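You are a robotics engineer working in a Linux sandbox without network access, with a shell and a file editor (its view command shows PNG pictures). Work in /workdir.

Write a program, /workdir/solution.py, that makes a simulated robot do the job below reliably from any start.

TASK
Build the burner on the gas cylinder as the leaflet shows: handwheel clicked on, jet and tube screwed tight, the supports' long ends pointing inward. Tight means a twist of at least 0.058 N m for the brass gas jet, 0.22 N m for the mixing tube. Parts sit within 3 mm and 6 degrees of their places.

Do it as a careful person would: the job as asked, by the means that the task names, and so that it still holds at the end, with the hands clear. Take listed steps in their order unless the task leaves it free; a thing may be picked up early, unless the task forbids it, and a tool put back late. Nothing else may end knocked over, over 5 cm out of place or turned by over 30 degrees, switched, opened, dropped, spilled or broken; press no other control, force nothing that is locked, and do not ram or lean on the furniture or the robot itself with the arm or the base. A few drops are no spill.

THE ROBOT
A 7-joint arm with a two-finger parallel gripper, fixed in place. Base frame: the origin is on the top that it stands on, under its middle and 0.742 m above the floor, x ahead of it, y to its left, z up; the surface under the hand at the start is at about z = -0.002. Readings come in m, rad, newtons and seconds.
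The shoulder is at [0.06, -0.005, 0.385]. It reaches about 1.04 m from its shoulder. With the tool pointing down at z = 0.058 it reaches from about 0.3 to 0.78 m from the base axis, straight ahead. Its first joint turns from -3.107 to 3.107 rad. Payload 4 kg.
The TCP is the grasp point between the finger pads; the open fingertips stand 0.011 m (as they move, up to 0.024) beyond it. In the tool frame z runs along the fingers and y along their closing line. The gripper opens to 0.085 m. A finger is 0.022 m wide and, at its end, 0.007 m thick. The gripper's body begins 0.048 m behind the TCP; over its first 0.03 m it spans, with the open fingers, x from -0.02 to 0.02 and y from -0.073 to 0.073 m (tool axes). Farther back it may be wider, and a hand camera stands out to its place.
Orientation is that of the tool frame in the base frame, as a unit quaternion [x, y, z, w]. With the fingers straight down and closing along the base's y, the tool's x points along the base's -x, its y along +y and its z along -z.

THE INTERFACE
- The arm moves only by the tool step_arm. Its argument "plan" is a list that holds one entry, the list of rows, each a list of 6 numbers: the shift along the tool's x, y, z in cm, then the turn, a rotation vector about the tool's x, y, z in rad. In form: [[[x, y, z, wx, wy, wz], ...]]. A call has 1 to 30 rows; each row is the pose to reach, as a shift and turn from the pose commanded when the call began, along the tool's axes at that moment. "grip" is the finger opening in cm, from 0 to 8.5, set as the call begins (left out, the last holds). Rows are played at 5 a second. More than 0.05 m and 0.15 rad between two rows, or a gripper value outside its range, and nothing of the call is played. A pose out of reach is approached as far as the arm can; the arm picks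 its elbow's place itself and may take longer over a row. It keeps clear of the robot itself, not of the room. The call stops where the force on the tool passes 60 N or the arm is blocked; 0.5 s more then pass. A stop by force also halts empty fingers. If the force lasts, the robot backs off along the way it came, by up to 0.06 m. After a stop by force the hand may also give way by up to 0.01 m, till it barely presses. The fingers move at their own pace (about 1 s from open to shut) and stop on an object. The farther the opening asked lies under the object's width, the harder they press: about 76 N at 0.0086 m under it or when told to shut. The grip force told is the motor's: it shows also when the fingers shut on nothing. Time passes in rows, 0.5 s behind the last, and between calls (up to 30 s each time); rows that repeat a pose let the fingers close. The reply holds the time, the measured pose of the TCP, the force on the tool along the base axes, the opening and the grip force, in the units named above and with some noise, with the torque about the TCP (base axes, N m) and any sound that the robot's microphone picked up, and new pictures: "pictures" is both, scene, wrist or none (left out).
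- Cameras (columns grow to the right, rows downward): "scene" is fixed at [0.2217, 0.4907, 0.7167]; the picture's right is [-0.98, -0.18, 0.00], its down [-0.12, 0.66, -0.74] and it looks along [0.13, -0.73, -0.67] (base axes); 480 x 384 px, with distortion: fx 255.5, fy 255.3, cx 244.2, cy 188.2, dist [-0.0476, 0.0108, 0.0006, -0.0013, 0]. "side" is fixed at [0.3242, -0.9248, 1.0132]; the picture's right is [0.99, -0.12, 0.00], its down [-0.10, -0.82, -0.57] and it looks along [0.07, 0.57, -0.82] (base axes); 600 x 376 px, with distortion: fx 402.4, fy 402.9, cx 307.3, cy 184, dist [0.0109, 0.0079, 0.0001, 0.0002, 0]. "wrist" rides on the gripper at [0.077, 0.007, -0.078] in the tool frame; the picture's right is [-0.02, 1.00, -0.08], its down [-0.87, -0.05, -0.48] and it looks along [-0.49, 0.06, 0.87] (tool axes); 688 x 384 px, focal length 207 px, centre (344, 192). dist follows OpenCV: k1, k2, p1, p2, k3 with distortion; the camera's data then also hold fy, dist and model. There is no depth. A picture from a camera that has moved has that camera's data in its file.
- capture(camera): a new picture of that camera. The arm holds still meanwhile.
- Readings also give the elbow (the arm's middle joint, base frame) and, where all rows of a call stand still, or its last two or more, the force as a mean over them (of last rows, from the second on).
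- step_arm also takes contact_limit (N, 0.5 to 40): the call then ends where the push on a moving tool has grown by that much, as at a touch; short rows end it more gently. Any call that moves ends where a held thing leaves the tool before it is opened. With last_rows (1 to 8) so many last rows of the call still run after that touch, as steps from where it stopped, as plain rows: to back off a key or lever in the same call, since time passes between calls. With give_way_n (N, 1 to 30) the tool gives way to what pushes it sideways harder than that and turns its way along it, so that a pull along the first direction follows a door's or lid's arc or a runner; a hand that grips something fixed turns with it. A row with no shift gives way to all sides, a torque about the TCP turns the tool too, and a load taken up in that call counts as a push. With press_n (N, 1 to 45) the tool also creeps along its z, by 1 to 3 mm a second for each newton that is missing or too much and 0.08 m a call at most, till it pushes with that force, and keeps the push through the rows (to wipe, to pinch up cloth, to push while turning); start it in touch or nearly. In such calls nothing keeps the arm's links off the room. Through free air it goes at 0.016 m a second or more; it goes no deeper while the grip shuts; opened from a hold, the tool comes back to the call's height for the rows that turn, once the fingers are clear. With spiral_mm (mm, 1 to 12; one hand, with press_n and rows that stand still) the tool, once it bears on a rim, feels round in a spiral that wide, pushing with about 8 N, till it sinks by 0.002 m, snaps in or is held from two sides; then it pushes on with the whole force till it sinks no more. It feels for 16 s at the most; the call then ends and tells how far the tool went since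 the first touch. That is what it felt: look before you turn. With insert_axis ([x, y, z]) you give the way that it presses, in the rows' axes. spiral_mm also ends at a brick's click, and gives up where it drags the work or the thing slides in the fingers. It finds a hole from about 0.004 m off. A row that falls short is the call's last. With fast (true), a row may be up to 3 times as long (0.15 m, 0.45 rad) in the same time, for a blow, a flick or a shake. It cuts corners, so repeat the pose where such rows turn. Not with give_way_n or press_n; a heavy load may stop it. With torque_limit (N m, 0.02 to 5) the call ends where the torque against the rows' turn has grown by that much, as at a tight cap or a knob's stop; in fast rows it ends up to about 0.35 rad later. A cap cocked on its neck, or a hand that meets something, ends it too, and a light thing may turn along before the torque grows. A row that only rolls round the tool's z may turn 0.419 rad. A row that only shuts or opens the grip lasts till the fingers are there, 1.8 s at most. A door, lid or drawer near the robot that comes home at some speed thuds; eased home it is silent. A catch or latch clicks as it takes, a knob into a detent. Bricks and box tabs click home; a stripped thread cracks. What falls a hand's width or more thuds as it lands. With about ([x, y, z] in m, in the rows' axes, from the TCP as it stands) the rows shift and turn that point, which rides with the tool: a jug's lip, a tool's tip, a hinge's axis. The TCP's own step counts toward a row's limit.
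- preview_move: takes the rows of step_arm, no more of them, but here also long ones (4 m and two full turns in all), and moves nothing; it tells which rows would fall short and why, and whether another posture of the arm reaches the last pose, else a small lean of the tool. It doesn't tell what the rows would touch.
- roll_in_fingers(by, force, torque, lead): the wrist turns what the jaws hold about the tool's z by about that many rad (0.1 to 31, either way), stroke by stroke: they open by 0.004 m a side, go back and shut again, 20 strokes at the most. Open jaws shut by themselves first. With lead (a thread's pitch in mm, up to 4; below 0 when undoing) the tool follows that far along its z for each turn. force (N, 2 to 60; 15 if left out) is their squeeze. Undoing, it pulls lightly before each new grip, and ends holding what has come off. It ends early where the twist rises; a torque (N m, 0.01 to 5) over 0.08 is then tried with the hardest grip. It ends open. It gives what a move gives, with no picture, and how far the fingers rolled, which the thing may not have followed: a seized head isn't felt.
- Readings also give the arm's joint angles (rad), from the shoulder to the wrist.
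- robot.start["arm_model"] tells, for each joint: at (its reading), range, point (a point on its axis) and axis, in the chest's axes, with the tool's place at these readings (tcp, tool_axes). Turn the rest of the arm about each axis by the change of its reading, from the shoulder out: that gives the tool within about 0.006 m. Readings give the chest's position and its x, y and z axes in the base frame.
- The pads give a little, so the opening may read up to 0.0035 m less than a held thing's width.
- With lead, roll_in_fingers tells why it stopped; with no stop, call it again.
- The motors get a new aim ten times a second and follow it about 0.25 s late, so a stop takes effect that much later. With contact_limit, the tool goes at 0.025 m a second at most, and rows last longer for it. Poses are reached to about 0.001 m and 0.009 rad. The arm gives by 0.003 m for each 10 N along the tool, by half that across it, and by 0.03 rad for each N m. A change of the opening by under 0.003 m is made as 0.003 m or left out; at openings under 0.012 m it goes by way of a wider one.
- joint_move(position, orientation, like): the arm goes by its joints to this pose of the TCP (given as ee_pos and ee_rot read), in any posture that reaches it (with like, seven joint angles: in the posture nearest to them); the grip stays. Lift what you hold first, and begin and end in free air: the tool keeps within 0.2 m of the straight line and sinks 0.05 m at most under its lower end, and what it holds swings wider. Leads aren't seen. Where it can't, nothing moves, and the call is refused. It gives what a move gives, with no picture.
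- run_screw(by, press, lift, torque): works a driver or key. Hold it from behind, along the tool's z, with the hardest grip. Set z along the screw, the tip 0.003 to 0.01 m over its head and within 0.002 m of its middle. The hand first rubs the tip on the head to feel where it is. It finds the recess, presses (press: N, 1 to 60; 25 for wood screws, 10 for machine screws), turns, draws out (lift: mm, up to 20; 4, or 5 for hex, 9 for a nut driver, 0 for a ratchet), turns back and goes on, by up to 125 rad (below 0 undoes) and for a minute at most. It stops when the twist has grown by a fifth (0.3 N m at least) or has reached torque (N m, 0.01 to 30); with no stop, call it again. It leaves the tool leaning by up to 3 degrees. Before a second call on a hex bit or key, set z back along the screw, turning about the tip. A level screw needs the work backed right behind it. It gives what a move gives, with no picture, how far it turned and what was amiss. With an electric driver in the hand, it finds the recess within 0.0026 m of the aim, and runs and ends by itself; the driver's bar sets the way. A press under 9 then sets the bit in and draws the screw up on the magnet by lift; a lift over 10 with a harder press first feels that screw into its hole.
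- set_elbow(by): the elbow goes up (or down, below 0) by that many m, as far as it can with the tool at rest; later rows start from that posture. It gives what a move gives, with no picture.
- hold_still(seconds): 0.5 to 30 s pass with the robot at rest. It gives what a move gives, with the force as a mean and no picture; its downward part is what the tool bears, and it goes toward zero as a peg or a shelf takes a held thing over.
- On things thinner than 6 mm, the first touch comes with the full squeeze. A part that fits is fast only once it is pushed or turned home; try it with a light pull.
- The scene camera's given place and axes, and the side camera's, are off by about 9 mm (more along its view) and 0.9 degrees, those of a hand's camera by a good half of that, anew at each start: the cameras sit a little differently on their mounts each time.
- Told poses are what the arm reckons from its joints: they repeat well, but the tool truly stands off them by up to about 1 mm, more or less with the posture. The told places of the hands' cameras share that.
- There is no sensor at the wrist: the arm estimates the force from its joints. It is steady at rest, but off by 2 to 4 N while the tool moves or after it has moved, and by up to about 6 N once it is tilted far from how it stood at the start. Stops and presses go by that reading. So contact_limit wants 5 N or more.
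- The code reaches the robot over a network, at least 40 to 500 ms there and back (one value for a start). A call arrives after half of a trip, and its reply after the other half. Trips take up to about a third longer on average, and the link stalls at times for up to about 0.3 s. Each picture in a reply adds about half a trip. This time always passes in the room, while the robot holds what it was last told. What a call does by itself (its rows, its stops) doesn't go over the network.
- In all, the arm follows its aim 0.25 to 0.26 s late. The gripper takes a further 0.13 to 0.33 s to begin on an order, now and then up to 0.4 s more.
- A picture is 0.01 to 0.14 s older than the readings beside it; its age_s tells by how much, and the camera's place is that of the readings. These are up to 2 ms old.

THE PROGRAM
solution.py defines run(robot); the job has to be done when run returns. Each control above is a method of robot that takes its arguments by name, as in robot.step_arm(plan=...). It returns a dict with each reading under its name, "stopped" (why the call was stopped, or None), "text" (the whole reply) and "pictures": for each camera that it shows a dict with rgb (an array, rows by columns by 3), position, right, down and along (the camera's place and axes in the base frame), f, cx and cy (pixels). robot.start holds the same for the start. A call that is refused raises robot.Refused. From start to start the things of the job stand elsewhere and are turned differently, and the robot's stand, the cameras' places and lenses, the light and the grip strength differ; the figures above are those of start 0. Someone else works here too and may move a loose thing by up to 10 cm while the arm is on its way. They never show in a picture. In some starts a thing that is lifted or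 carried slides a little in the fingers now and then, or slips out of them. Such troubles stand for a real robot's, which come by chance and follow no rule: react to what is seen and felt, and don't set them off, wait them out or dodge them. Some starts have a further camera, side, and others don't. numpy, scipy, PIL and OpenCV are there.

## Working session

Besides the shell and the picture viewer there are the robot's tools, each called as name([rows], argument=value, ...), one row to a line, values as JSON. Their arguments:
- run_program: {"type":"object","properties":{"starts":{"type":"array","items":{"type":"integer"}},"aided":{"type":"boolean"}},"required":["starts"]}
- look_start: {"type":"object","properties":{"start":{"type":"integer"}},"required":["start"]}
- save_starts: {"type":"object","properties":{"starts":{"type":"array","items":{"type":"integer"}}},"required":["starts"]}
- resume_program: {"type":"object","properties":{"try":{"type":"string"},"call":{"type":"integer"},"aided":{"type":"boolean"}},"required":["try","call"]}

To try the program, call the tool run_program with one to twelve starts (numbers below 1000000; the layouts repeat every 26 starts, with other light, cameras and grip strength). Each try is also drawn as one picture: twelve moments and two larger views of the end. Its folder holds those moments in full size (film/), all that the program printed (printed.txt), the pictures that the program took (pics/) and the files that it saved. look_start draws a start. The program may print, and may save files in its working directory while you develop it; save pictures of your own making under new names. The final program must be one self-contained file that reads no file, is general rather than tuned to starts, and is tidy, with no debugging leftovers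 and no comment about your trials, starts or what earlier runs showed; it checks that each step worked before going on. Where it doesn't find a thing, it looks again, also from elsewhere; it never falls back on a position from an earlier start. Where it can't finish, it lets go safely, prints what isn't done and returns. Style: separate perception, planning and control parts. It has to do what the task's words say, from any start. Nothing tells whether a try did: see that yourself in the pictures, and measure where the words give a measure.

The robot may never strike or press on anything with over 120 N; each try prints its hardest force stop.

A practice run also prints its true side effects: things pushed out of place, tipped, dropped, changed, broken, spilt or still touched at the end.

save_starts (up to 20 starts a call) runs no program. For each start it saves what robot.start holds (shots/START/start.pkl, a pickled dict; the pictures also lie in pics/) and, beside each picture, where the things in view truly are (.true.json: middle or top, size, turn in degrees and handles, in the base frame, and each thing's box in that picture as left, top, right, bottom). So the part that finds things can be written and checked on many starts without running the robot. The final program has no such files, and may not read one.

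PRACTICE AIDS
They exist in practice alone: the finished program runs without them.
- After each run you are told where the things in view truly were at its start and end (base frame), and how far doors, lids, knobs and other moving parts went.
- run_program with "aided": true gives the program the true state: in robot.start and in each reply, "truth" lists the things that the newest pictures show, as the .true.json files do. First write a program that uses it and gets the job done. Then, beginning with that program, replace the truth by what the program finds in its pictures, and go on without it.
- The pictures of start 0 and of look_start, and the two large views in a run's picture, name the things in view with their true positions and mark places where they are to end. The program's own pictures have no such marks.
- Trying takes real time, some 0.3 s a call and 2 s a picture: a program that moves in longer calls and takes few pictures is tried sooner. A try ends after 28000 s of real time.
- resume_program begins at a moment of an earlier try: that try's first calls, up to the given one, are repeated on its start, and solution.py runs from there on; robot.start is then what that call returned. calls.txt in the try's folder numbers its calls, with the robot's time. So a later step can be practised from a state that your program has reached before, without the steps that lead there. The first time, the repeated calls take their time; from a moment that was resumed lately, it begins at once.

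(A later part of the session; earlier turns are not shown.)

View /workdir/dev/v.png

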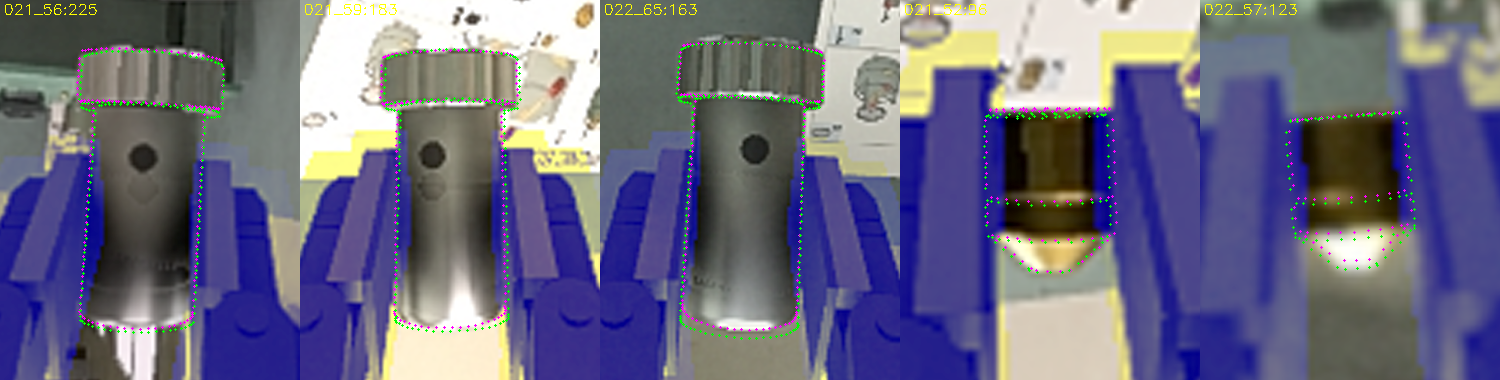

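```bash
cd /workdir && wc -l src/*.py && cat src/a_head.py src/b_solids.py src/c_things.py
```

```text
  142 src/a_head.py
  169 src/b_solids.py
  184 src/c_things.py
  282 src/d_views.py
  169 src/e_scene.py
   46 src/h_known.py
  215 src/i_find.py
   76 src/k_kin.py
  291 src/l_plan.py
  186 src/m_arm.py
  258 src/p_job.py
 2018 total
"""Builds the picnic burner on its gas cylinder.

The file has five parts: geometry (small helpers and the shapes of the things), perception
(finding and measuring things with the wrist camera), planning (postures, clearances, grasps),
control (moving the arm) and the job itself. Lengths are in metres and angles in radians;
poses are 4 x 4 matrices in the base frame unless their name says otherwise.
"""
import collections
import contextlib
import copy
import functools
import itertools

import cv2
import numpy as np
from scipy import ndimage
from scipy.linalg import expm
from scipy.sparse.csgraph import dijkstra
from scipy.spatial.transform import Rotation

# ======================================================================================
# Geometry
# ======================================================================================

MM = 0.001
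DEG = np.pi / 180
EX, EY, EZ = np.eye(3)


def first(row):
    return row[0]


def norm(v):
    return np.linalg.norm(v, axis=-1)


def unit(v):
    v = np.asarray(v, float)
    return v / np.maximum(norm(v), 1e-12)[..., None]


def wrap(angle):
    return (angle + np.pi) % (2 * np.pi) - np.pi


def ramp(value, zero, one):
    return np.clip((value - zero) / (one - zero), 0, 1)


def heading(angle):
    """The level unit vector at this angle from the x axis."""
    return np.array([np.cos(angle), np.sin(angle), 0.0])


def azimuth(v):
    return np.arctan2(v[1], v[0])


def angle_between(a, b):
    return np.arccos(np.clip(unit(a) @ unit(b), -1, 1))


def rotation(vector):
    return cv2.Rodrigues(np.asarray(vector, float))[0]


def rotation_vector(matrix):
    return Rotation.from_matrix(matrix).as_rotvec()


def pose(position=(0, 0, 0), axes=None):
    result = np.eye(4)
    result[:3, 3] = position
    if axes is not None:
        result[:3, :3] = axes
    return result


def axes_from(z, x_hint):
    """Right-handed axes with the given z, and x as near to the hint as can be."""
    z = unit(z)
    y = unit(np.cross(z, x_hint))
    return np.column_stack([np.cross(y, z), y, z])


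def inverse(frame):
    return np.linalg.inv(frame)


def sized(frame, scale):
    """The frame with its axes stretched: the frame of a thing carries the thing's size."""
    return frame @ np.diag([scale, scale, scale, 1.0])


def size_of(frame):
    return norm(frame[:3, 0])


def rigid(frame):
    return sized(frame, 1 / size_of(frame))


def apply(frame, points):
    return np.asarray(points, float) @ frame[:3, :3].T + frame[:3, 3]


def shifted(frame, offset):
    return pose(frame[:3, 3] + offset, frame[:3, :3])


def turned(frame, vector, about=None):
    """The frame turned by a rotation vector about a point (its own origin if left out)."""
    about = frame[:3, 3] if about is None else about
    turn = rotation(vector)
    return pose(about + turn @ (frame[:3, 3] - about), turn @ frame[:3, :3])


def difference(start, end):
    """The shift and the rotation vector that lead from one pose to another."""
    return end[:3, 3] - start[:3, 3], rotation_vector(rigid(end)[:3, :3] @ rigid(start)[:3, :3].T)


def straight_path(start, end, step, turn_step):
    """Evenly spaced poses after start, up to and including end."""
    shift, turn = difference(start, end)
    count = int(np.ceil(max(norm(shift) / step, norm(turn) / turn_step, 1)))
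    return [shifted(turned(start, turn * k / count), shift * k / count) for k in range(1, count + 1)]


def around(count):
    """So many angles, evenly spread over a full turn."""
    return np.arange(count) * 2 * np.pi / count


def lattice(*spans):
    """All offsets on a grid; each span is a direction, how far to go both ways, and the step."""
    offsets = np.zeros((1, 3))
    for direction, reach, step in spans:
        row = np.outer(np.arange(-round(reach / step), round(reach / step) + 1) * step, direction)
        offsets = (offsets[:, None] + row).reshape(-1, 3)
    return offsets


SKIN = 0.2 * MM  # solids are this much smaller for sight tests, so that they don't hide their own edges


def inset(polygon, by):
    """A counter-clockwise polygon with its sides moved inward."""
    sides = unit(np.roll(polygon, -1, axis=0) - polygon)
    inward = np.column_stack([-sides[:, 1], sides[:, 0]])
    before = np.roll(inward, 1, axis=0)
    return polygon + by * (inward + before) / (1 + np.sum(inward * before, axis=1))[:, None]


def polygon_distance(points, polygon):
    """How far points in a plane lie outside a polygon (below 0 inside)."""
    sides = np.roll(polygon, -1, axis=0) - polygon
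    x, y = points[..., :1] - polygon[:, 0], points[..., 1:] - polygon[:, 1]
    share = np.clip((x * sides[:, 0] + y * sides[:, 1]) / np.sum(sides ** 2, axis=1), 0, 1)
    gap = np.hypot(x - share * sides[:, 0], y - share * sides[:, 1]).min(axis=-1)
    crossed = ((y >= 0) != (y >= sides[:, 1])) & ((x * sides[:, 1] < y * sides[:, 0]) == (sides[:, 1] > 0))
    return np.where(crossed.sum(axis=-1) % 2, -gap, gap)


def line_samples(start, end, spacing):
    """Points along a line, short of its ends, with the line's direction."""
    count = max(1, int(round(norm(end - start) / spacing)))
    share = (np.arange(count) + 1) / (count + 1)
    return start + share[:, None] * (end - start), np.tile(unit(end - start), (count, 1))


class Turned:
    """A solid of revolution about z. The profile is (radius, height) in mm, counter-clockwise."""

    def __init__(self, profile, place=None, smooth=()):
        self.profile = np.array(profile, float) * MM
        self.place = np.eye(4) if place is None else place
        self.smooth = smooth
        self.core = inset(self.profile, SKIN)
        self.core[self.profile[:, 0] == 0, 0] = 0
        self.corners = np.array([r * heading(angle) + z * EZ for r, z in self.profile for angle in around(16)])

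    def distance(self, points):
        return polygon_distance(np.stack([norm(points[..., :2]) + 1e-9, points[..., 2]], axis=-1), self.profile)

    def edges(self, eye, spacing):
        """The rims, and the lines along which the walls turn away from the eye."""
        for k, (radius, height) in enumerate(self.profile):
            if radius > 0 and k not in self.smooth:
                angles = np.linspace(0, 2 * np.pi, max(8, int(2 * np.pi * radius / spacing)), endpoint=False)
                cos, sin = np.cos(angles), np.sin(angles)
                yield (np.column_stack([radius * cos, radius * sin, height + 0 * cos]),
                       np.column_stack([-sin, cos, 0 * cos]))
        for (r0, z0), (r1, z1) in zip(self.profile, np.roll(self.profile, -1, axis=0)):
            if z1 - z0 < SKIN:
                continue
            cosine = (r0 + (r1 - r0) / (z1 - z0) * (eye[2] - z0)) / max(norm(eye[:2]), 1e-9)
            for side in (1, -1) if abs(cosine) < 1 else ():
                outward = heading(azimuth(eye) + side * np.arccos(cosine))
                yield line_samples(r0 * outward + z0 * EZ, r1 * outward + z1 * EZ, spacing)

    def hides(self, points, eye):
        """Which of the lines from the points to the eye pass through the solid."""
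        (r0, z0), (dr, dz) = self.core.T, (np.roll(self.core, -1, axis=0) - self.core).T
        start, way = points[:, None, :], (eye - points)[:, None, :]
        level, slope = dz * r0 + dr * (start[..., 2] - z0), dr * way[..., 2]
        a = dz ** 2 * np.sum(way[..., :2] ** 2, -1) - slope ** 2
        b = dz ** 2 * np.sum(start[..., :2] * way[..., :2], -1) - level * slope
        c = dz ** 2 * np.sum(start[..., :2] ** 2, -1) - level ** 2
        root = np.sqrt(np.maximum(b * b - a * c, 0))
        hidden = np.zeros(len(points), bool)
        for side in (1, -1):
            share = (side * root - b) / np.where(np.abs(a) < 1e-30, 1e-30, a)
            hit = start + share[..., None] * way
            r, z = norm(hit[..., :2]) - r0, hit[..., 2] - z0
            along = (r * dr + z * dz) / (dr ** 2 + dz ** 2)
            on_wall = (np.abs(r * dz - z * dr) < 1e-6 * np.hypot(dr, dz)) & (along >= 0) & (along <= 1)
            hidden |= np.any(on_wall & (share > 0) & (share < 1), axis=1)
        return hidden


class Prism:
    """A convex outline in x and y (mm, counter-clockwise), drawn out between two heights."""

    def __init__(self, outline, bottom, top, place=None, plain=()):
        self.outline = np.array(outline, float) * MM
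        self.heights = bottom * MM, top * MM
        self.place = np.eye(4) if place is None else place
        self.plain = plain
        sides = unit(np.roll(self.outline, -1, axis=0) - self.outline)
        self.normals = np.vstack([np.column_stack([sides[:, 1], -sides[:, 0], 0 * sides[:, 0]]), EZ, -EZ])
        self.offsets = np.r_[np.sum(self.normals[:-2, :2] * self.outline, axis=1), top * MM, -bottom * MM]
        self.corners = np.array([(x, y, z) for x, y in self.outline for z in self.heights])

    def distance(self, points):
        aside = polygon_distance(points[..., :2], self.outline)
        beyond = np.maximum(self.heights[0] - points[..., 2], points[..., 2] - self.heights[1])
        return np.where((aside > 0) & (beyond > 0), np.hypot(aside, beyond), np.maximum(aside, beyond))

    def edges(self, eye, spacing):
        for k, (a, b) in enumerate(zip(self.outline, np.roll(self.outline, -1, axis=0))):
            yield line_samples(np.r_[a, self.heights[0]], np.r_[a, self.heights[1]], spacing)
            for height in () if k in self.plain else self.heights:
                yield line_samples(np.r_[a, height], np.r_[b, height], spacing)

    def hides(self, points, eye):
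        room = self.offsets - SKIN - points @ self.normals.T
        rate = (eye - points) @ self.normals.T
        share = room / np.where(np.abs(rate) < 1e-12, 1e-12, rate)
        return np.where(rate < 0, share, 0).max(axis=1) < np.where(rate >= 0, share, 1).min(axis=1)


class Mouth:
    """The outline (mm) of an opening in a level face."""

    def __init__(self, outline, height, place=None):
        self.corners = np.array([(x, y, height) for x, y in outline]) * MM
        self.place = np.eye(4) if place is None else place

    def distance(self, points):
        return np.full(points.shape[:-1], np.inf)

    def edges(self, eye, spacing):
        return [line_samples(a, b, spacing) for a, b in zip(self.corners, np.roll(self.corners, -1, axis=0))]

    def hides(self, points, eye):
        return np.zeros(len(points), bool)


class Shape:
    """A rigid thing made of solids, which knows the edges that it shows to an eye."""

    def __init__(self, *solids):
        self.solids = solids
        self.hulls = [apply(solid.place, solid.corners) for solid in solids]
        self.corners = np.vstack(self.hulls)
        self.middle = (self.corners.min(axis=0) + self.corners.max(axis=0)) / 2
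        self.reach = norm(self.corners - self.middle).max()

    def distance(self, points):
        return np.min([solid.distance(apply(inverse(solid.place), points)) for solid in self.solids], axis=0)

    def filling(self):
        """About a hundred points spread through the shape."""
        points = self.middle + lattice(*[(axis, self.reach, self.reach / 16) for axis in rotation((0.3, 0.2, 0.1))])
        points = points[self.distance(points) < 0]
        return points[np.linspace(0, len(points) - 1, 100).astype(int)]

    def hides(self, points, eye):
        hidden = np.zeros(len(points), bool)
        for solid in self.solids:
            local = inverse(solid.place)
            hidden |= solid.hides(apply(local, points), apply(local, eye))
        return hidden

    def edges(self, eye, spacing):
        """Points on the visible edges, and the edges' directions there."""
        points, directions = [], []
        for solid in self.solids:
            for p, d in solid.edges(apply(inverse(solid.place), eye), spacing):
                points.append(apply(solid.place, p))
                directions.append(d @ solid.place[:3, :3].T)
        points, directions = np.vstack(points), np.vstack(directions)
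        shown = ~self.hides(points, eye)
        return points[shown], directions[shown]


def rectangle(x0, x1, y0, y1):
    return [(x0, y0), (x1, y0), (x1, y1), (x0, y1)]


# The kit's measures at its nominal size; the actual size is measured on the cylinder.
# The valve's frame sits on top of its flange, with x along the spindle.
FLANGE_HEIGHT = 184.0
BOSS_TOP = 15.3
STUD_TOP = 23.5
SPINDLE_LEVEL = -21.0
SPINDLE_TIP = 109.8
POST_RADIUS = 85.0
POST_TOP = 9.7
POST_ANGLES = (60 * DEG, 180 * DEG, -60 * DEG)
BOARD_TOP = 11.5
BLOCK_TOP = 13.4
SPINDLE = pose(SPINDLE_LEVEL * MM * EZ, axes_from(EX, EZ))
POSTS = [pose(POST_RADIUS * MM * heading(angle), rotation(angle * EZ)) for angle in POST_ANGLES]
UPRIGHT_SHEET = pose(axes=axes_from(-EY, EX))

POST_SOLIDS = [solid for post in POSTS for solid in (
    Prism(rectangle(-10, 10, -6.15, 6.15), -45, POST_TOP, post),
    Mouth(rectangle(-8, 8, -4.18, 4.18), POST_TOP, post))]
VALVE = Shape(
    Turned([(0, -5.66), (18.48, -5.66), (18.48, 0), (7.55, 0), (7.55, 14), (6.6, BOSS_TOP), (2.95, BOSS_TOP),
            (2.95, 22.5), (2.1, STUD_TOP), (0, STUD_TOP)], smooth=(4, 6, 7)),
    Turned([(0, 16), (5.4, 16), (5.4, 88.8), (3.7, 88.8), (3.7, 108.2), (2.3, SPINDLE_TIP), (0, SPINDLE_TIP)],
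           SPINDLE, smooth=(1, 3, 4)),
    *POST_SOLIDS)
RING = Shape(Turned([(84, -50), (91, -50), (91, -47), (84, -47)]), VALVE.solids[0])
CYLINDER = Shape(
    Turned([(0, -184), (83, -184), (83, -166), (92, -148), (96, -128), (96, -90), (92, -50), (84, -48), (15, -36),
            (15, -6), (0, -6)]),
    *[Prism([(84, -184), (101, -184), (101, -178), (84, -170)], -8, 8, turned(UPRIGHT_SHEET, (angle + 45 * DEG) * EZ))
      for angle in around(4)],
    *VALVE.solids)
SLOTS = [pose(np.array([6.9, y, 0]) * MM) for y in (0, -58.1, 58.1)]
LEAFLET = Shape(Prism([(-96, 0), (96, 0), (57, 267)], -213, 213, pose(axes=axes_from(EX, EY)), plain=(1,)))
ROBOT_STAND = Shape(
    Prism(rectangle(-90, 122, -130, 217), 68, 102),
    Turned([(0, -10), (118, -10), (118, 15), (70, 15), (70, 102), (50, 102), (50, 430), (0, 430)]),
    Turned([(0, 102), (26, 102), (26, 810), (100, 810), (100, 1200), (0, 1200)], pose((-56 * MM, 170 * MM, 0))))


class Grip:
    """A way to pinch a part: at a point (mm), along a closing line, over a width (mm).

    reach is how far the fingertips go below that point (mm); fits says whether the part can be put on like this.
    A skew pinch spans more than the width (mm) until it has turned the part into line.
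    """

    def __init__(self, point, line, width, reach, cost=0.0, fits=True, skew=0):
        self.point, self.line, self.cost, self.fits = np.array(point) * MM, unit(line), cost, fits
        self.width, self.reach, self.skew = width * MM, reach * MM, skew * MM


class Part:
    """A loose part. Its frame sits in the middle of the end that goes on first, with z toward the other end.

    rests lists which of its directions point up when it lies; stroke is how far it slides onto its place (mm).
    """

    def __init__(self, name, colour, shape, rests, grips=(), stroke=0, round_=True):
        self.name, self.colour, self.shape, self.rests, self.grips = name, colour, shape, rests, grips
        self.stroke, self.round = stroke * MM, round_

    def spins(self, frame):
        """The frames in which the part looks the same."""
        return [frame @ pose(axes=rotation(angle * EZ)) for angle in around(24 if self.round else 1)]

    def lying(self, up, spot, scale, turns):
        """The frames of the part at rest on a spot with the given direction up, turned in so many ways."""
        axes = axes_from(up, EX if abs(up[2]) == 1 else EZ).T * scale
        foot = np.r_[(axes @ self.shape.middle)[:2], (self.shape.corners @ axes[2]).min()]
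        return [pose(spot, rotation(angle * EZ)) @ pose(-foot, axes)
                for angle in around(1 if self.round and abs(up[2]) == 1 else turns)]


WHEEL = Part(
    "handwheel", "red",
    Shape(Turned([(0, 12), (4.2, 12), (4.2, 0), (15.85, 0), (15.85, 13.4), (15.5, 21.8), (13, 24), (0, 24)],
                 smooth=(1, 5))),
    [EX, EZ, -EZ], [Grip((0, 0, 12), EY, 32, 10), Grip((0, 0, 12), EZ, 24, 10, 0.5, fits=False)], 13.6)
JET = Part(
    "gas jet", "brass",
    Shape(Turned([(0, 8), (3.3, 8), (3.3, 0), (7.05, 0), (7.05, 9.2), (7.05, 13.1), (2.4, 17), (0, 17)], smooth=(1,))),
    [EX, EZ, -EZ],
    [Grip((0, 0, 8), EY, 14.1, 5.6), Grip((0, 0, 8.5), EZ, 17, 5.6, 0.5, fits=False),
     *[Grip((0, 0, 7), EY + side * EZ, 14.1, 5.6, 1.2, fits=False, skew=5) for side in (0.3, 0.6, 1, 1.7)]], 5.3)
SHIELD = Part(
    "wind shield", "steel",
    Shape(Turned([(8.2, 0), (22, 0), (62.8, 11.8), (62.8, 25.4), (59.6, 25.4), (59.6, 14.5), (23.2, 3.2), (8.2, 3.2)])),
    [EZ], [Grip((60.8, 0, 21.2), EX, 4, 5)], 32.3)
TUBE = Part(
    "mixing tube", "steel",
    Shape(Turned([(8, 0), (15.2, 0), (15.2, 10), (11.6, 10), (11.6, 52.7), (8, 52.7)])),
    [unit(EX - 0.07 * EZ), EZ, -EZ],
    [Grip((0, 0, 34), EY, 23.2, 10.5), Grip((0, 0, 26.35), EZ, 52.7, 9, 0.5, fits=False),
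     Grip((0, 0, 6), EY, 30.4, 11, 1.0, fits=False),
     *[Grip((0, 0, 31), EY + side * EZ, 23.2, 10, 1.5, fits=False, skew=14) for side in (0.25, 0.5)]], 22.9)
HEAD = Part(
    "burner head", "brass",
    Shape(Turned([(12.2, 0), (17, 0), (17, 12), (28, 13.6), (28, 27.3), (21.45, 27.3), (21.45, 21.4), (6.3, 21.4),
                  (6.3, 15), (12.2, 15)])),
    [EZ, EX, -EZ], [Grip((0, 0, 20.5), EY, 56, 9), Grip((0, 0, 19), EY, 56, 6.5, 0.5)], 13.8)
CAP = Part(
    "burner cap", "black",
    Shape(Turned([(0, 0), (20.5, 0), (20.5, 6), (27.8, 6), (27.8, 14.3), (0, 16.4)])),
    [EZ, EX, -EZ], [Grip((0, 0, 10.2), EY, 55.6, 3.2), Grip((0, 0, 9.5), EY, 55.6, 5.5, 0.5, fits=False)], 5.7)
SUPPORT = Part(
    "pan support", "black",
    Shape(Prism(rectangle(-6.35, 6.35, 0, 93.2), -2.95, 2.95, UPRIGHT_SHEET, plain=(2,)),
          Prism([(-50.2, 106), (-50.2, 101.3), (-33.5, 93.2), (11.8, 93.2), (21.2, 98.8), (21.2, 106)],
                -2.95, 2.95, UPRIGHT_SHEET)),
    [EY, -EY], [Grip((0, 0, 97), EY, 5.9, 14), Grip((0, 0, 68), EX, 12.7, 14, 0.5), Grip((0, 0, 64), EX, 12.7, 2.2, 1.5),
                Grip((-14.5, 0, 103.5), EX, 71.4, 7, 3.0)], 24.4, round_=False)
BOARD = Part(
    "parts board", "wood",
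    Shape(Prism(rectangle(-72.6, 72.6, -31.1, 31.1), 0, BOARD_TOP),
          Turned([(0, BOARD_TOP), (7, BOARD_TOP), (7, 25), (0, 25)]),
          Turned([(0, BOARD_TOP), (2.7, BOARD_TOP), (2.7, 18), (0, 18)], pose(-46 * MM * EX))),
    [EZ], round_=False)
BLOCK = Part(
    "slotted block", "wood",
    Shape(Prism(rectangle(-50.4, 50.4, -81.6, 81.6), 0, BLOCK_TOP),
          *[Prism(rectangle(-14.6, 14.6, -10.6, 10.6), BLOCK_TOP, 38.5, slot) for slot in SLOTS]),
    [EZ], round_=False)
TRAY_TOPS = {BOARD: BOARD_TOP * MM, BLOCK: BLOCK_TOP * MM}
KIT = (SHIELD, BLOCK, SUPPORT, SUPPORT, SUPPORT, BOARD, WHEEL, CAP, HEAD, TUBE, JET)  # the plainest to see come first

Thread = collections.namedtuple("Thread", "pitch travel torque")


class Seat:
    """A part's place on the burner, in the valve's frame; a threaded part is let go at the start of its thread."""

    def __init__(self, part, frame, thread=None, clicks=False):
        self.part, self.frame, self.thread, self.clicks = part, frame, thread, clicks
        self.start = frame @ pose((thread.travel if thread else 0) * EZ)


SEATS = (  # in the leaflet's order
    Seat(WHEEL, SPINDLE @ pose(96.7 * MM * EZ), clicks=True),
    Seat(JET, pose(BOSS_TOP * MM * EZ), Thread(pitch=1.0 * MM, travel=2.9 * MM, torque=0.2)),
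    Seat(SHIELD, pose()),
    Seat(TUBE, pose(3.2 * MM * EZ), Thread(pitch=1.5 * MM, travel=6.2 * MM, torque=0.5)),
    Seat(HEAD, pose(42.1 * MM * EZ)),
    Seat(CAP, pose(63.7 * MM * EZ)),
    *[Seat(SUPPORT, post @ pose(-14.6 * MM * EZ)) for post in POSTS])


def fingertip(gap):
    """How far the fingertips stand beyond the TCP at this opening."""
    return np.sqrt(0.05715 ** 2 - (gap / 2 - 0.0045) ** 2) - 0.0328


def pads(gap):
    """The two finger pads, in the tool frame."""
    inner, tip = gap / 2 / MM - 0.2, fingertip(gap) / MM
    return Shape(Prism(rectangle(-10.2, 11, inner, inner + 7), tip - 37, tip),
                 Prism(rectangle(-10.2, 11, -inner - 7, -inner), tip - 37, tip))


def corners(low, high):
    return np.array(list(itertools.product(*zip(low, high))), float)


def finger_hulls(gap):
    """Corner points of convex bodies that cover the fingers and the palm, in the tool frame."""
    inner, tip = gap / 2 / MM, fingertip(gap) / MM
    hulls = [corners((-11, inner, tip - 42), (11, inner + 7, tip)),
             corners((-8, inner, tip - 45), (8, inner + 15, tip - 3)),
             np.vstack([corners((-18, inner, tip - 50), (18, inner + 16, tip - 38)),
                        corners((-20, 4, -75), (20, 22, -65))]),
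             np.vstack([corners((-14, inner + 5, tip - 55), (14, inner + 33, tip - 42)),
                        corners((-14, 20, -80), (14, 58 + 0.3 * inner, tip - 78))])]
    palm = np.vstack([corners((-20, -20, -60), (20, 20, -48)), corners((-32, -38, -78), (32, 38, -68))])
    return [hull * MM * (1, side, 1) for hull in hulls for side in (1, -1)] + [palm * MM]


WRIST_HULLS = [hull * MM for hull in (
    corners((-16, -18, -33), (16, 18, 0)) @ rotation(25 * DEG * EY) + (79, 0, -79),  # the camera
    corners((-53, -16, -120), (-28, 16, -79)),
    corners((-18, -64, -98), (18, 64, -78)),
    corners((30, -46, -165), (78, 46, -135)),
    *[corners((-41, -12, -160), (41, 12, -98)) @ rotation(angle * EZ) for angle in around(12)[:6]])]
```

```bash
cd /workdir && cat src/d_views.py src/e_scene.py src/h_known.py
```

```text
# ======================================================================================
# Perception
# ======================================================================================

EDGE_CONTRAST = 12.0  # grey levels per pixel at which an edge counts half
EDGE_BINS = 12


def tool_pose(reading):
    return pose(reading["ee_pos"], Rotation.from_quat(reading["ee_rot"]).as_matrix())


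def camera_pose(picture):
    axes = np.column_stack([picture["right"], picture["down"], picture["along"]])
    return pose(picture["position"], Rotation.from_matrix(axes).as_matrix())


def blur(image, sigma):
    return cv2.GaussianBlur(image.astype(np.float32), (0, 0), sigma)


def vivid(rgb):
    """The picture with its colours doubled, so that things stand out from grain and shadows."""
    colours = rgb.astype(np.float32)
    return 2 * colours - colours.mean(axis=2, keepdims=True)


def tones_of(rgb):
    """Per pixel, as logarithms: red over green, green over blue, and brightness."""
    red, green, blue = np.log(rgb.astype(np.float32) + 8).transpose(2, 0, 1)
    return np.dstack([red - green, green - blue, (red + green + blue) / 3])


def edge_maps(image):
    """How much of an edge each pixel shows (0 to 255), for each direction of the edge's normal."""
    smooth = blur(image, 0.6)
    gx, gy = (cv2.Sobel(smooth, cv2.CV_32F, *order) / 8 for order in ((1, 0), (0, 1)))
    xx, xy, yy = (gx * gx).sum(axis=2), (gx * gy).sum(axis=2), (gy * gy).sum(axis=2)
    maps = []
    for angle in around(EDGE_BINS).astype(np.float32):
        across = np.maximum((xx - yy) * np.cos(angle) + 2 * xy * np.sin(angle), 0)
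        maps.append(blur(255 * across ** 2 / (xx + yy + 1e-3) / (xx + yy + EDGE_CONTRAST ** 2), 0.6))
    return np.array(maps).astype(np.uint8)


def edge_bin(normals):
    return np.round(azimuth(normals.T) / np.pi * EDGE_BINS).astype(int) % EDGE_BINS


class Camera:
    """Where the wrist camera sits on the hand: as told, and as measured."""

    def __init__(self, reading, picture):
        self.told_mount = inverse(tool_pose(reading)) @ camera_pose(picture)
        self.mount = self.told_mount.copy()


class View:
    """One picture of the wrist camera."""

    def __init__(self, picture, camera, gap):
        self.camera, self.gap = camera, gap
        self.tool = camera_pose(picture) @ inverse(camera.told_mount)
        self.focal = picture["f"]
        self.centre = np.array([picture["cx"], picture["cy"]]) - 0.5
        self.rgb = np.asarray(picture["rgb"])
        self.size = np.array(self.rgb.shape[1::-1])
        self.vivid = vivid(self.rgb)
        self.tones = tones_of(blur(self.rgb, 0.7))
        self.edge_maps = edge_maps(self.vivid)

    @property
    def pose(self):
        return self.tool @ self.camera.mount

    @property
    def eye(self):
        return self.pose[:3, 3]

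    def open_sight(self):
        """The pixels that the hand doesn't cover."""
        return ~self.cover([apply(self.tool, hull) for hull in finger_hulls(self.gap)])

    def cover(self, hulls, margin=2):
        """The pixels covered by convex bodies, with a margin."""
        mask = np.zeros(self.size[::-1], np.uint8)
        for hull in hulls:
            depth = (hull - self.eye) @ self.pose[:3, 2:3] - 5 * MM
            ahead = depth[:, 0] > 0
            if ahead.any():
                share = depth[ahead, None] / (depth[ahead, None] - depth[~ahead])
                cut = hull[ahead, None] * (1 - share) + hull[~ahead] * share
                pixels = self.project(np.vstack([hull[ahead], *cut]))
                cv2.fillConvexPoly(mask, cv2.convexHull(np.round(pixels).astype(np.int32)), 1)
        return cv2.dilate(mask, np.ones((2 * margin + 1,) * 2, np.uint8)) > 0

    def past(self, things):
        """The view with these things blanked out."""
        view = copy.copy(self)
        view.open_sight = self.open_sight & ~self.cover([hull for thing in things for hull in thing.hulls()])
        return view

    def project(self, points):
        local = apply(inverse(self.pose), points)
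        return local[..., :2] / np.maximum(local[..., 2:], 1e-4) * self.focal + self.centre

    def cells(self, pixels):
        """Row and column indices of the pixels, clamped to the picture."""
        index = np.round(np.clip(pixels, 0, self.size - 1)).astype(int)
        return index[..., 1], index[..., 0]

    def shows(self, pixels):
        return np.all((pixels > 3) & (pixels < self.size - 4), axis=-1) & self.open_sight[self.cells(pixels)]

    def outline(self, shape, frame, spacing=2.5):
        """Points on a shape's visible edges, about so many pixels apart, with their pixels and normals."""
        pixel = norm(self.eye - frame[:3, 3]) / self.focal
        points, directions = shape.edges(apply(np.linalg.inv(frame), self.eye), spacing * pixel)
        points = apply(frame, points)
        pixels = self.project(points)
        along = self.project(points + pixel * directions @ frame[:3, :3].T) - pixels
        broadside = norm(along) > 0.25
        return points[broadside], pixels[broadside], unit(along[broadside, ::-1] * (1, -1))

    def nearest_edges(self, pixels, normals, window):
        """How far along each normal the likeliest edge lies, in pixels, and how clear it is (0 to 1)."""
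        offsets = np.arange(-window - 1, window + 1.01, 0.25)
        across = pixels[:, None] + offsets[:, None] * normals[:, None]
        along = normals[:, None, ::-1] * (1, -1)
        profile = np.mean([cv2.remap(self.vivid, (across + k * along).astype(np.float32), None, cv2.INTER_CUBIC)
                           for k in (-1, 0, 1)], axis=0)
        slope = 4 * norm(ndimage.gaussian_filter1d(profile, 2, axis=1, order=1))
        before, here, after, offsets = slope[:, :-2], slope[:, 1:-1], slope[:, 2:], offsets[1:-1]
        peaks = (here >= before) & (here > after) & (np.abs(offsets) <= window)
        merit = peaks * here / (here + 2 * EDGE_CONTRAST) * np.exp(-(offsets / window) ** 2)
        best = np.arange(len(pixels)), merit.argmax(axis=1)
        before, here, after = before[best], here[best], after[best]
        fine = 0.125 * np.clip((before - after) / (before - 2 * here + after - 1e-6), -1, 1)
        return offsets[best[1]] + fine, peaks[best] * here ** 2 / (here ** 2 + EDGE_CONTRAST ** 2)

    def first_edge(self, pixel, direction, window):
        """How far beyond the pixel the first clear edge lies, going along the direction through the window."""
        offsets = np.arange(-window, window, 0.25)
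        line = (pixel + offsets[None, :, None] * direction).astype(np.float32)
        profile = cv2.remap(self.vivid, line, None, cv2.INTER_CUBIC)[0]
        slope = 4 * norm(ndimage.gaussian_filter1d(profile, 3, axis=0, order=1))
        peaks = (slope == ndimage.maximum_filter1d(slope, 9)) & (slope > max(0.3 * slope.max(), EDGE_CONTRAST / 2))
        return offsets[peaks][0] if peaks.any() else 0.0


def slide(direction, spread):
    """A freedom of a fit: a shift of about that spread."""
    move = np.zeros((4, 4))
    move[:3, 3] = np.asarray(direction) * spread
    return move


def swing(axis, about, spread):
    """A freedom of a fit: a turn of about that spread."""
    move = np.zeros((4, 4))
    move[:3, :3] = np.cross(np.eye(3), axis) * spread
    move[:3, 3] = -move[:3, :3] @ about
    return move


def swell(about, spread):
    """A freedom of a fit: a change of size by about that share."""
    move = np.zeros((4, 4))
    move[:3] = np.column_stack([np.eye(3), -about]) * spread
    return move


def scan(shape, frames, offsets, views, own=False):
    """Tries every frame at every offset; gives each frame's best match and its place, best first.

    own says that the shape belongs to the hand, which then doesn't count as covering it.
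    """
    results = []
    for frame in frames:
        total, count = np.zeros(len(offsets)), np.zeros(len(offsets))
        for view in views:
            points, _, normals = view.outline(shape, frame, spacing=3.5)
            pixels = view.project(points + offsets[:, None])
            shown = own | view.shows(pixels)
            total += np.sum(view.edge_maps[(edge_bin(normals), *view.cells(pixels))] * shown, axis=1) / 255
            count += 0.7 * shown.sum(axis=1) + 0.3 * len(points)
        match = total / np.maximum(count, 1)
        results.append((match.max(), shifted(frame, offsets[match.argmax()])))
    return sorted(results, key=lambda result: -result[0])


def pixel_shifts(view, points, directions, moves):
    """For each move, by how many pixels it shifts the points along their directions in the picture."""
    pixels = view.project(points)
    return [np.sum((view.project(points + 1e-3 * apply(move, points)) - pixels) * directions, axis=1) / 1e-3
            for move in moves]


def moved(frame, moves, amounts):
    return expm(np.tensordot(amounts, moves, 1)) @ frame


def edge_equations(shape, frame, view, window, moves, own=False):
    """One row for each edge point: its shift in pixels under each move, its miss, and its weight."""
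    points, pixels, normals = view.outline(shape, frame)
    shown = own | view.shows(pixels)
    if not shown.any():
        return np.zeros((0, len(moves) + 2))
    return np.column_stack([*pixel_shifts(view, points[shown], normals[shown], moves),
                            *view.nearest_edges(pixels[shown], normals[shown], window)])


def robust_step(equations, window, so_far):
    """How much of each move meets the equations best, stray edges aside; all moves tend to zero."""
    rows = np.vstack(equations)
    shifts, misses, clarity = rows[:, :-2], rows[:, -2], rows[:, -1]
    step = np.zeros(len(so_far))
    for tolerance in window * np.array([2, 1, 0.6, 0.45, 0.45, 0.45]):
        weights = clarity / (1 + ((misses - shifts @ step) / tolerance) ** 2) ** 2
        step = np.linalg.solve(shifts.T @ (shifts * weights[:, None]) + np.eye(len(step)),
                               shifts.T @ (weights * misses) - so_far)
    return step


def fit(shape, frame, views, moves, windows=(3, 2, 1.5, 1.2)):
    """Moves the frame, within the given freedoms, until the shape's edges lie on those in the views."""
    so_far = np.zeros(len(moves))
    for window in windows:
        step = robust_step([edge_equations(shape, frame, view, window, moves) for view in views], window, so_far)
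        so_far += step
        frame = moved(frame, moves, step)
    return frame


def agreement(shape, frame, views, own=False):
    """The share of the shape's visible edges that the views bear out."""
    rows = np.vstack([edge_equations(shape, frame, view, 1.5, [], own) for view in views])
    return np.sum(rows[:, 1] * np.exp(-(rows[:, 0] / 0.8) ** 2)) / (len(rows) + 8)


def calibrate(camera, views, valve=None, windows=(3, 2, 2, 1.5, 1.2, 1.2)):
    """Corrects the camera's mount on the finger pads and, if given, on the valve, whose frame it returns."""
    eye = camera.mount[:3, 3]
    mount_moves = [slide(axis, 5 * MM) for axis in np.eye(3)] + [swing(axis, eye, 0.5 * DEG) for axis in np.eye(3)]
    valve_moves = [] if valve is None else valve_freedoms(valve)
    so_far = np.zeros(6 + len(valve_moves))
    for window in windows:
        equations = []
        for view in views:
            moves = [-view.tool @ move @ inverse(view.tool) for move in mount_moves]
            fixed = [0 * move for move in valve_moves]
            rows = edge_equations(pads(view.gap), view.tool, view, window, moves + fixed, own=True)
            rows[:, -1] /= len(views)
            equations.append(rows)
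            if valve is not None:
                equations.append(edge_equations(VALVE, valve, view, window, moves + valve_moves))
        step = robust_step(equations, window, so_far)
        so_far += step
        camera.mount = moved(camera.mount, mount_moves, step[:6])
        if valve is not None:
            valve = moved(valve, valve_moves, step[6:])
    return valve


def valve_freedoms(valve):
    origin = valve[:3, 3]
    return [slide(axis, 10 * MM) for axis in np.eye(3)] + [swing(EZ, origin, 5 * DEG), swell(origin, 0.03)]


def calibrate_on_pads(camera, views):
    """A first correction of the camera's mount, from where the pads appear."""
    offsets = lattice(*[(axis, 14 * MM, 1 * MM) for axis in camera.mount[:3, :2].T],
                      (camera.mount[:3, 2], 18 * MM, 2 * MM))
    found = []
    for view in views:
        match, frame = scan(pads(view.gap), [view.tool], offsets @ view.tool[:3, :3].T, [view], own=True)[0]
        found.append(apply(inverse(view.tool), frame[:3, 3]))
    camera.mount = shifted(camera.mount, -np.median(found, axis=0))
    calibrate(camera, views)


class Thing:
    """Something in the room, with the room to leave round it; a part on the burner has its seat."""

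    def __init__(self, shape, frame, margin=0.0, part=None, seat=None):
        self.shape, self.frame, self.margin, self.part, self.seat = shape, frame, margin, part, seat

    @property
    def middle(self):
        return apply(self.frame, self.shape.middle)

    def hulls(self):
        return [apply(self.frame, hull) for hull in self.shape.hulls]

    def distance(self, points):
        return self.shape.distance(apply(inverse(self.frame), points)) - self.margin

    def hides(self, points, eye):
        local = inverse(self.frame)
        return self.shape.hides(apply(local, points), apply(local, eye))


class Palette:
    """The colours of the wooden table and of the dull room in this light, and cues measured against them."""

    def __init__(self, views):
        tones = np.vstack([view.tones[view.open_sight][::7] for view in views])
        hues = tones[tones[:, 2] > np.percentile(tones[:, 2], 15), :2]
        warmth = hues @ (2, 1)
        self.room, self.table = (np.median(hues[np.abs(warmth - level) < 0.05], axis=0)
                                 for level in np.percentile(warmth, (15, 95)))
        for _ in range(5):
            wooden = self.woodiness(hues) > WOOD_SHARE
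            self.room, self.table = np.median(hues[~wooden], axis=0), np.median(hues[wooden], axis=0)

    def woodiness(self, tones):
        """0 for the room's colour, 1 for the table's."""
        way = (self.table - self.room) * (4, 1)
        return (tones[..., :2] - self.room) @ way / ((self.table - self.room) @ way)

    def likeness(self, colour, tones, ground):
        """How much the tones look like this colour against a wooden ground, from 0 to 1."""
        redder, yellower, lighter = (tones - ground).transpose(2, 0, 1)
        dull = ramp(self.woodiness(tones), 0.75, 0.4)
        cues = {"red": ramp(redder, 0.15, 0.4),
                "brass": np.maximum(ramp(yellower - 0.8 * redder, 0.03, 0.25), 0.7 * ramp(lighter, 0.1, 0.5)),
                "steel": dull,
                "black": dull * ramp(lighter, 0.15, -0.15),
                "wood": ramp(norm(np.dstack([2 * redder, 2 * yellower, np.maximum(lighter, 0)])), 0.06, 0.2)}
        return cues[colour] * ramp(self.woodiness(ground), 0.5, 0.75)


class Chart:
    """A square grid over the table, on which level planes are drawn as seen from straight above."""

    def __init__(self, middle, reach, cell):
        self.corner, self.cell, self.count = np.asarray(middle)[:2] - reach, cell, int(2 * reach / cell)

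    def points(self, cells, height):
        """The points at (column, row) cells."""
        flat = self.corner + np.asarray(cells) * self.cell
        return np.concatenate([flat, np.full(flat.shape[:-1] + (1,), height)], axis=-1)

    def grid(self, height):
        return self.points(np.dstack(np.meshgrid(*[np.arange(self.count)] * 2)), height)

    @staticmethod
    def draw(view, image, grid):
        """The image laid on a grid of points, and which of them the view shows."""
        pixels = view.project(grid)
        return cv2.remap(image.astype(np.float32), pixels.astype(np.float32), None, cv2.INTER_LINEAR), view.shows(pixels)

    def peaks(self, response, spacing, count, height):
        """The points with the strongest response, at least a spacing apart."""
        tops = (response > 0) & (response == ndimage.maximum_filter(response, int(2 * spacing / self.cell) + 1))
        order = np.argsort(-response[tops])[:count]
        return self.points(np.argwhere(tops)[order, ::-1], height), response[tops][order]


WOOD_SHARE = 0.6
ROOM = Chart((0, 0), 1.4, 10 * MM)


def wood_votes(views, palette, height):
    """For each cell of the room's chart: 1 where the views show wood behind it, -1 where they don't."""
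    total = count = 0
    for view in views:
        wood, shown = ROOM.draw(view, palette.woodiness(view.tones) > WOOD_SHARE, ROOM.grid(height))
        total, count = total + (2 * wood - 1) * shown, count + shown
    return total / np.maximum(count, 1)


def find_table(views, palette):
    """The corners of the table top, counter-clockwise."""
    labels, _ = ndimage.label(ndimage.binary_opening(wood_votes(views, palette, 0.0) > 0, iterations=2))
    areas = np.bincount(labels.ravel())[1:]
    cells = np.argwhere(np.isin(labels, 1 + np.flatnonzero(areas > 0.1 * areas.max())))[:, ::-1]
    return ROOM.points(cv2.boxPoints(cv2.minAreaRect(cells.astype(np.float32))), 0.0)[:, :2]


def stencil(outline, rim):
    """A filter for the room's chart that wants no wood inside an outline, and wood in a rim round it."""
    distance = polygon_distance(Chart((0, 0), 0.305, ROOM.cell).grid(0.0)[..., :2] + ROOM.cell / 2, outline)
    inside, beside = distance < 0, (distance > rim[0]) & (distance < rim[1])
    return beside / beside.sum() - 2 * inside / inside.sum()


def find_cylinder(views, palette, table):
    """The valve's frame, roughly, or None."""
    body, floor = 0.08 * np.column_stack([np.cos(around(16)), np.sin(around(16))]), ROOM.grid(0.0)
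    response = cv2.filter2D(wood_votes(views, palette, 0.09), -1, stencil(body, (0.04, 0.08)))
    response *= (polygon_distance(floor[..., :2], table) < -0.08) & (norm(floor) > 0.2)
    offsets = lattice((EX, 57 * MM, 3 * MM), (EY, 57 * MM, 3 * MM), (EZ, 30 * MM, 7.5 * MM))
    rings = scan(RING, map(pose, ROOM.peaks(response, 0.05, 8, (FLANGE_HEIGHT - 8) * MM)[0]), offsets, views)
    for _, ring in rings[:2]:
        offsets = lattice((EX, 4 * MM, 2 * MM), (EY, 4 * MM, 2 * MM), (EZ, 6 * MM, 6 * MM))
        match, frame = scan(VALVE, [turned(ring, angle * EZ) for angle in around(120)], offsets, views)[0]
        if match > 0.21:
            return fit(VALVE, frame, views, valve_freedoms(frame))
    return None


def measure_valve(camera, views, valve):
    """The valve's frame from views all round it, which also correct the camera's mount."""
    offsets = lattice((EX, 12 * MM, 2 * MM), (EY, 12 * MM, 2 * MM), (EZ, 27 * MM, 3 * MM))
    sizes = [sized(rigid(valve), scale) for scale in np.arange(0.93, 1.08, 0.02)]
    results = []
    for _, frame in scan(VALVE, sizes, offsets, views)[2::-1]:
        frame = calibrate(camera, views, frame)
        results.append((agreement(VALVE, frame, views), frame, camera.mount))
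    _, valve, camera.mount = max(results, key=first)
    return valve


def wood_share(shape, frame, views, palette):
    """The share of the shape that would lie where the views show the bare table."""
    wooden = []
    for view in views:
        pixels = view.project(apply(frame, shape.filling))
        wooden.extend(palette.woodiness(view.tones[view.cells(pixels[view.shows(pixels)])]) > WOOD_SHARE)
    return np.mean(wooden) if wooden else 1.0


def find_leaflet(views, palette, table, things):
    """The frame of the leaflet's stand, or None."""
    votes, floor = wood_votes(views, palette, 0.0), ROOM.grid(0.0)
    votes[polygon_distance(floor[..., :2], table) > 0] *= 0.4
    for thing in things:
        votes[thing.distance(floor + 0.08 * EZ) < 0.02] = 0.5
    footprint = np.array(rectangle(-0.2, 0.2, -0.09, 0.09))
    tries = []
    for angle in around(72)[:36]:
        turn = rotation(angle * EZ)
        response = cv2.filter2D(votes, -1, stencil(footprint @ turn[:2, :2].T, (0.015, 0.04)))
        tries += [(strength, pose(spot, turn)) for spot, strength in zip(*ROOM.peaks(response, 0.05, 2, 0.0))]

    def fitted(frame, windows):
        origin = frame[:3, 3]
        moves = [slide(EX, 0.03), slide(EY, 0.03), slide(EZ, 2 * MM), swing(EZ, origin, 8 * DEG), swell(origin, 0.01)]
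        frame = fit(LEAFLET, frame, views, moves, windows)
        growth = 0.5 * min(size_of(frame) - 1, 0.06)  # counts for the sheet's edge against the border printed on it
        return agreement(LEAFLET, frame, views) - wood_share(LEAFLET, frame, views, palette) + growth, frame

    frames = [sized(turned(frame, angle * EZ), 1.06) for _, frame in sorted(tries, key=first)[-8:] for angle in around(2)]
    _, rough = max((fitted(frame, (16, 12, 8, 5, 3, 2)) for frame in frames), key=first)
    frames = [rough @ expm(swell(-0.09 * EY, scale - size_of(rough))) for scale in np.arange(0.88, 1.13, 0.03)]
    merit, frame = max((fitted(frame, (8, 5, 3, 2)) for frame in frames), key=first)
    return frame if merit > 0.0 else None


class Scene:
    """What is known of the room."""

    def __init__(self):
        self.things = [Thing(ROBOT_STAND, pose())]
        self.palette = self.table = self.bounds = self.valve = None
        self.level = 0.0  # the table's height
        self.floor = 0.3  # the hand stays above this height, which is lowered once the tall things are known
        self.headroom = 0.0  # and this much higher on its longer ways

    def set_table(self, table):
        """Walls may stand at the table's edges, so the arm stays over the table or its own base."""
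        base = np.array([0.2 * heading(angle)[:2] for angle in around(8)])
        self.table = table
        self.bounds = cv2.convexHull(np.vstack([table, base]).astype(np.float32))[:, 0].astype(float)

    def all(self, part):
        return [thing for thing in self.things if thing.part is part]

    def loose(self):
        return [thing for thing in self.things if thing.part and not thing.seat]

    def forget(self, things):
        self.things = [thing for thing in self.things if thing not in things]

    def put(self, part, frame, seat=None):
        """Notes a part in this frame, in place of what its seat held."""
        self.forget([thing for thing in self.things if seat and thing.seat is seat])
        self.things.append(Thing(part.shape, frame, part=part, seat=seat))
        return self.things[-1]

    def distance(self, points, ignored=None, sight=0.1):
        """How far the points are from the things and the walls; things beyond the sight may be passed over."""
        distances = -polygon_distance(points[:, :2], self.bounds)
        for thing in self.things:
            near = norm(points - thing.middle) < thing.shape.reach + sight
            if thing is not ignored and near.any():
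                distances[near] = np.minimum(distances[near], thing.distance(points[near]))
        return distances

    def hides(self, point, eye):
        """Whether a thing other than those at the point stands between it and the eye."""
        return any(thing.hides(point[None], eye)[0] for thing in self.things
                   if thing.distance(point[None])[0] > 0 and norm(thing.middle - point) > 0.02)
```

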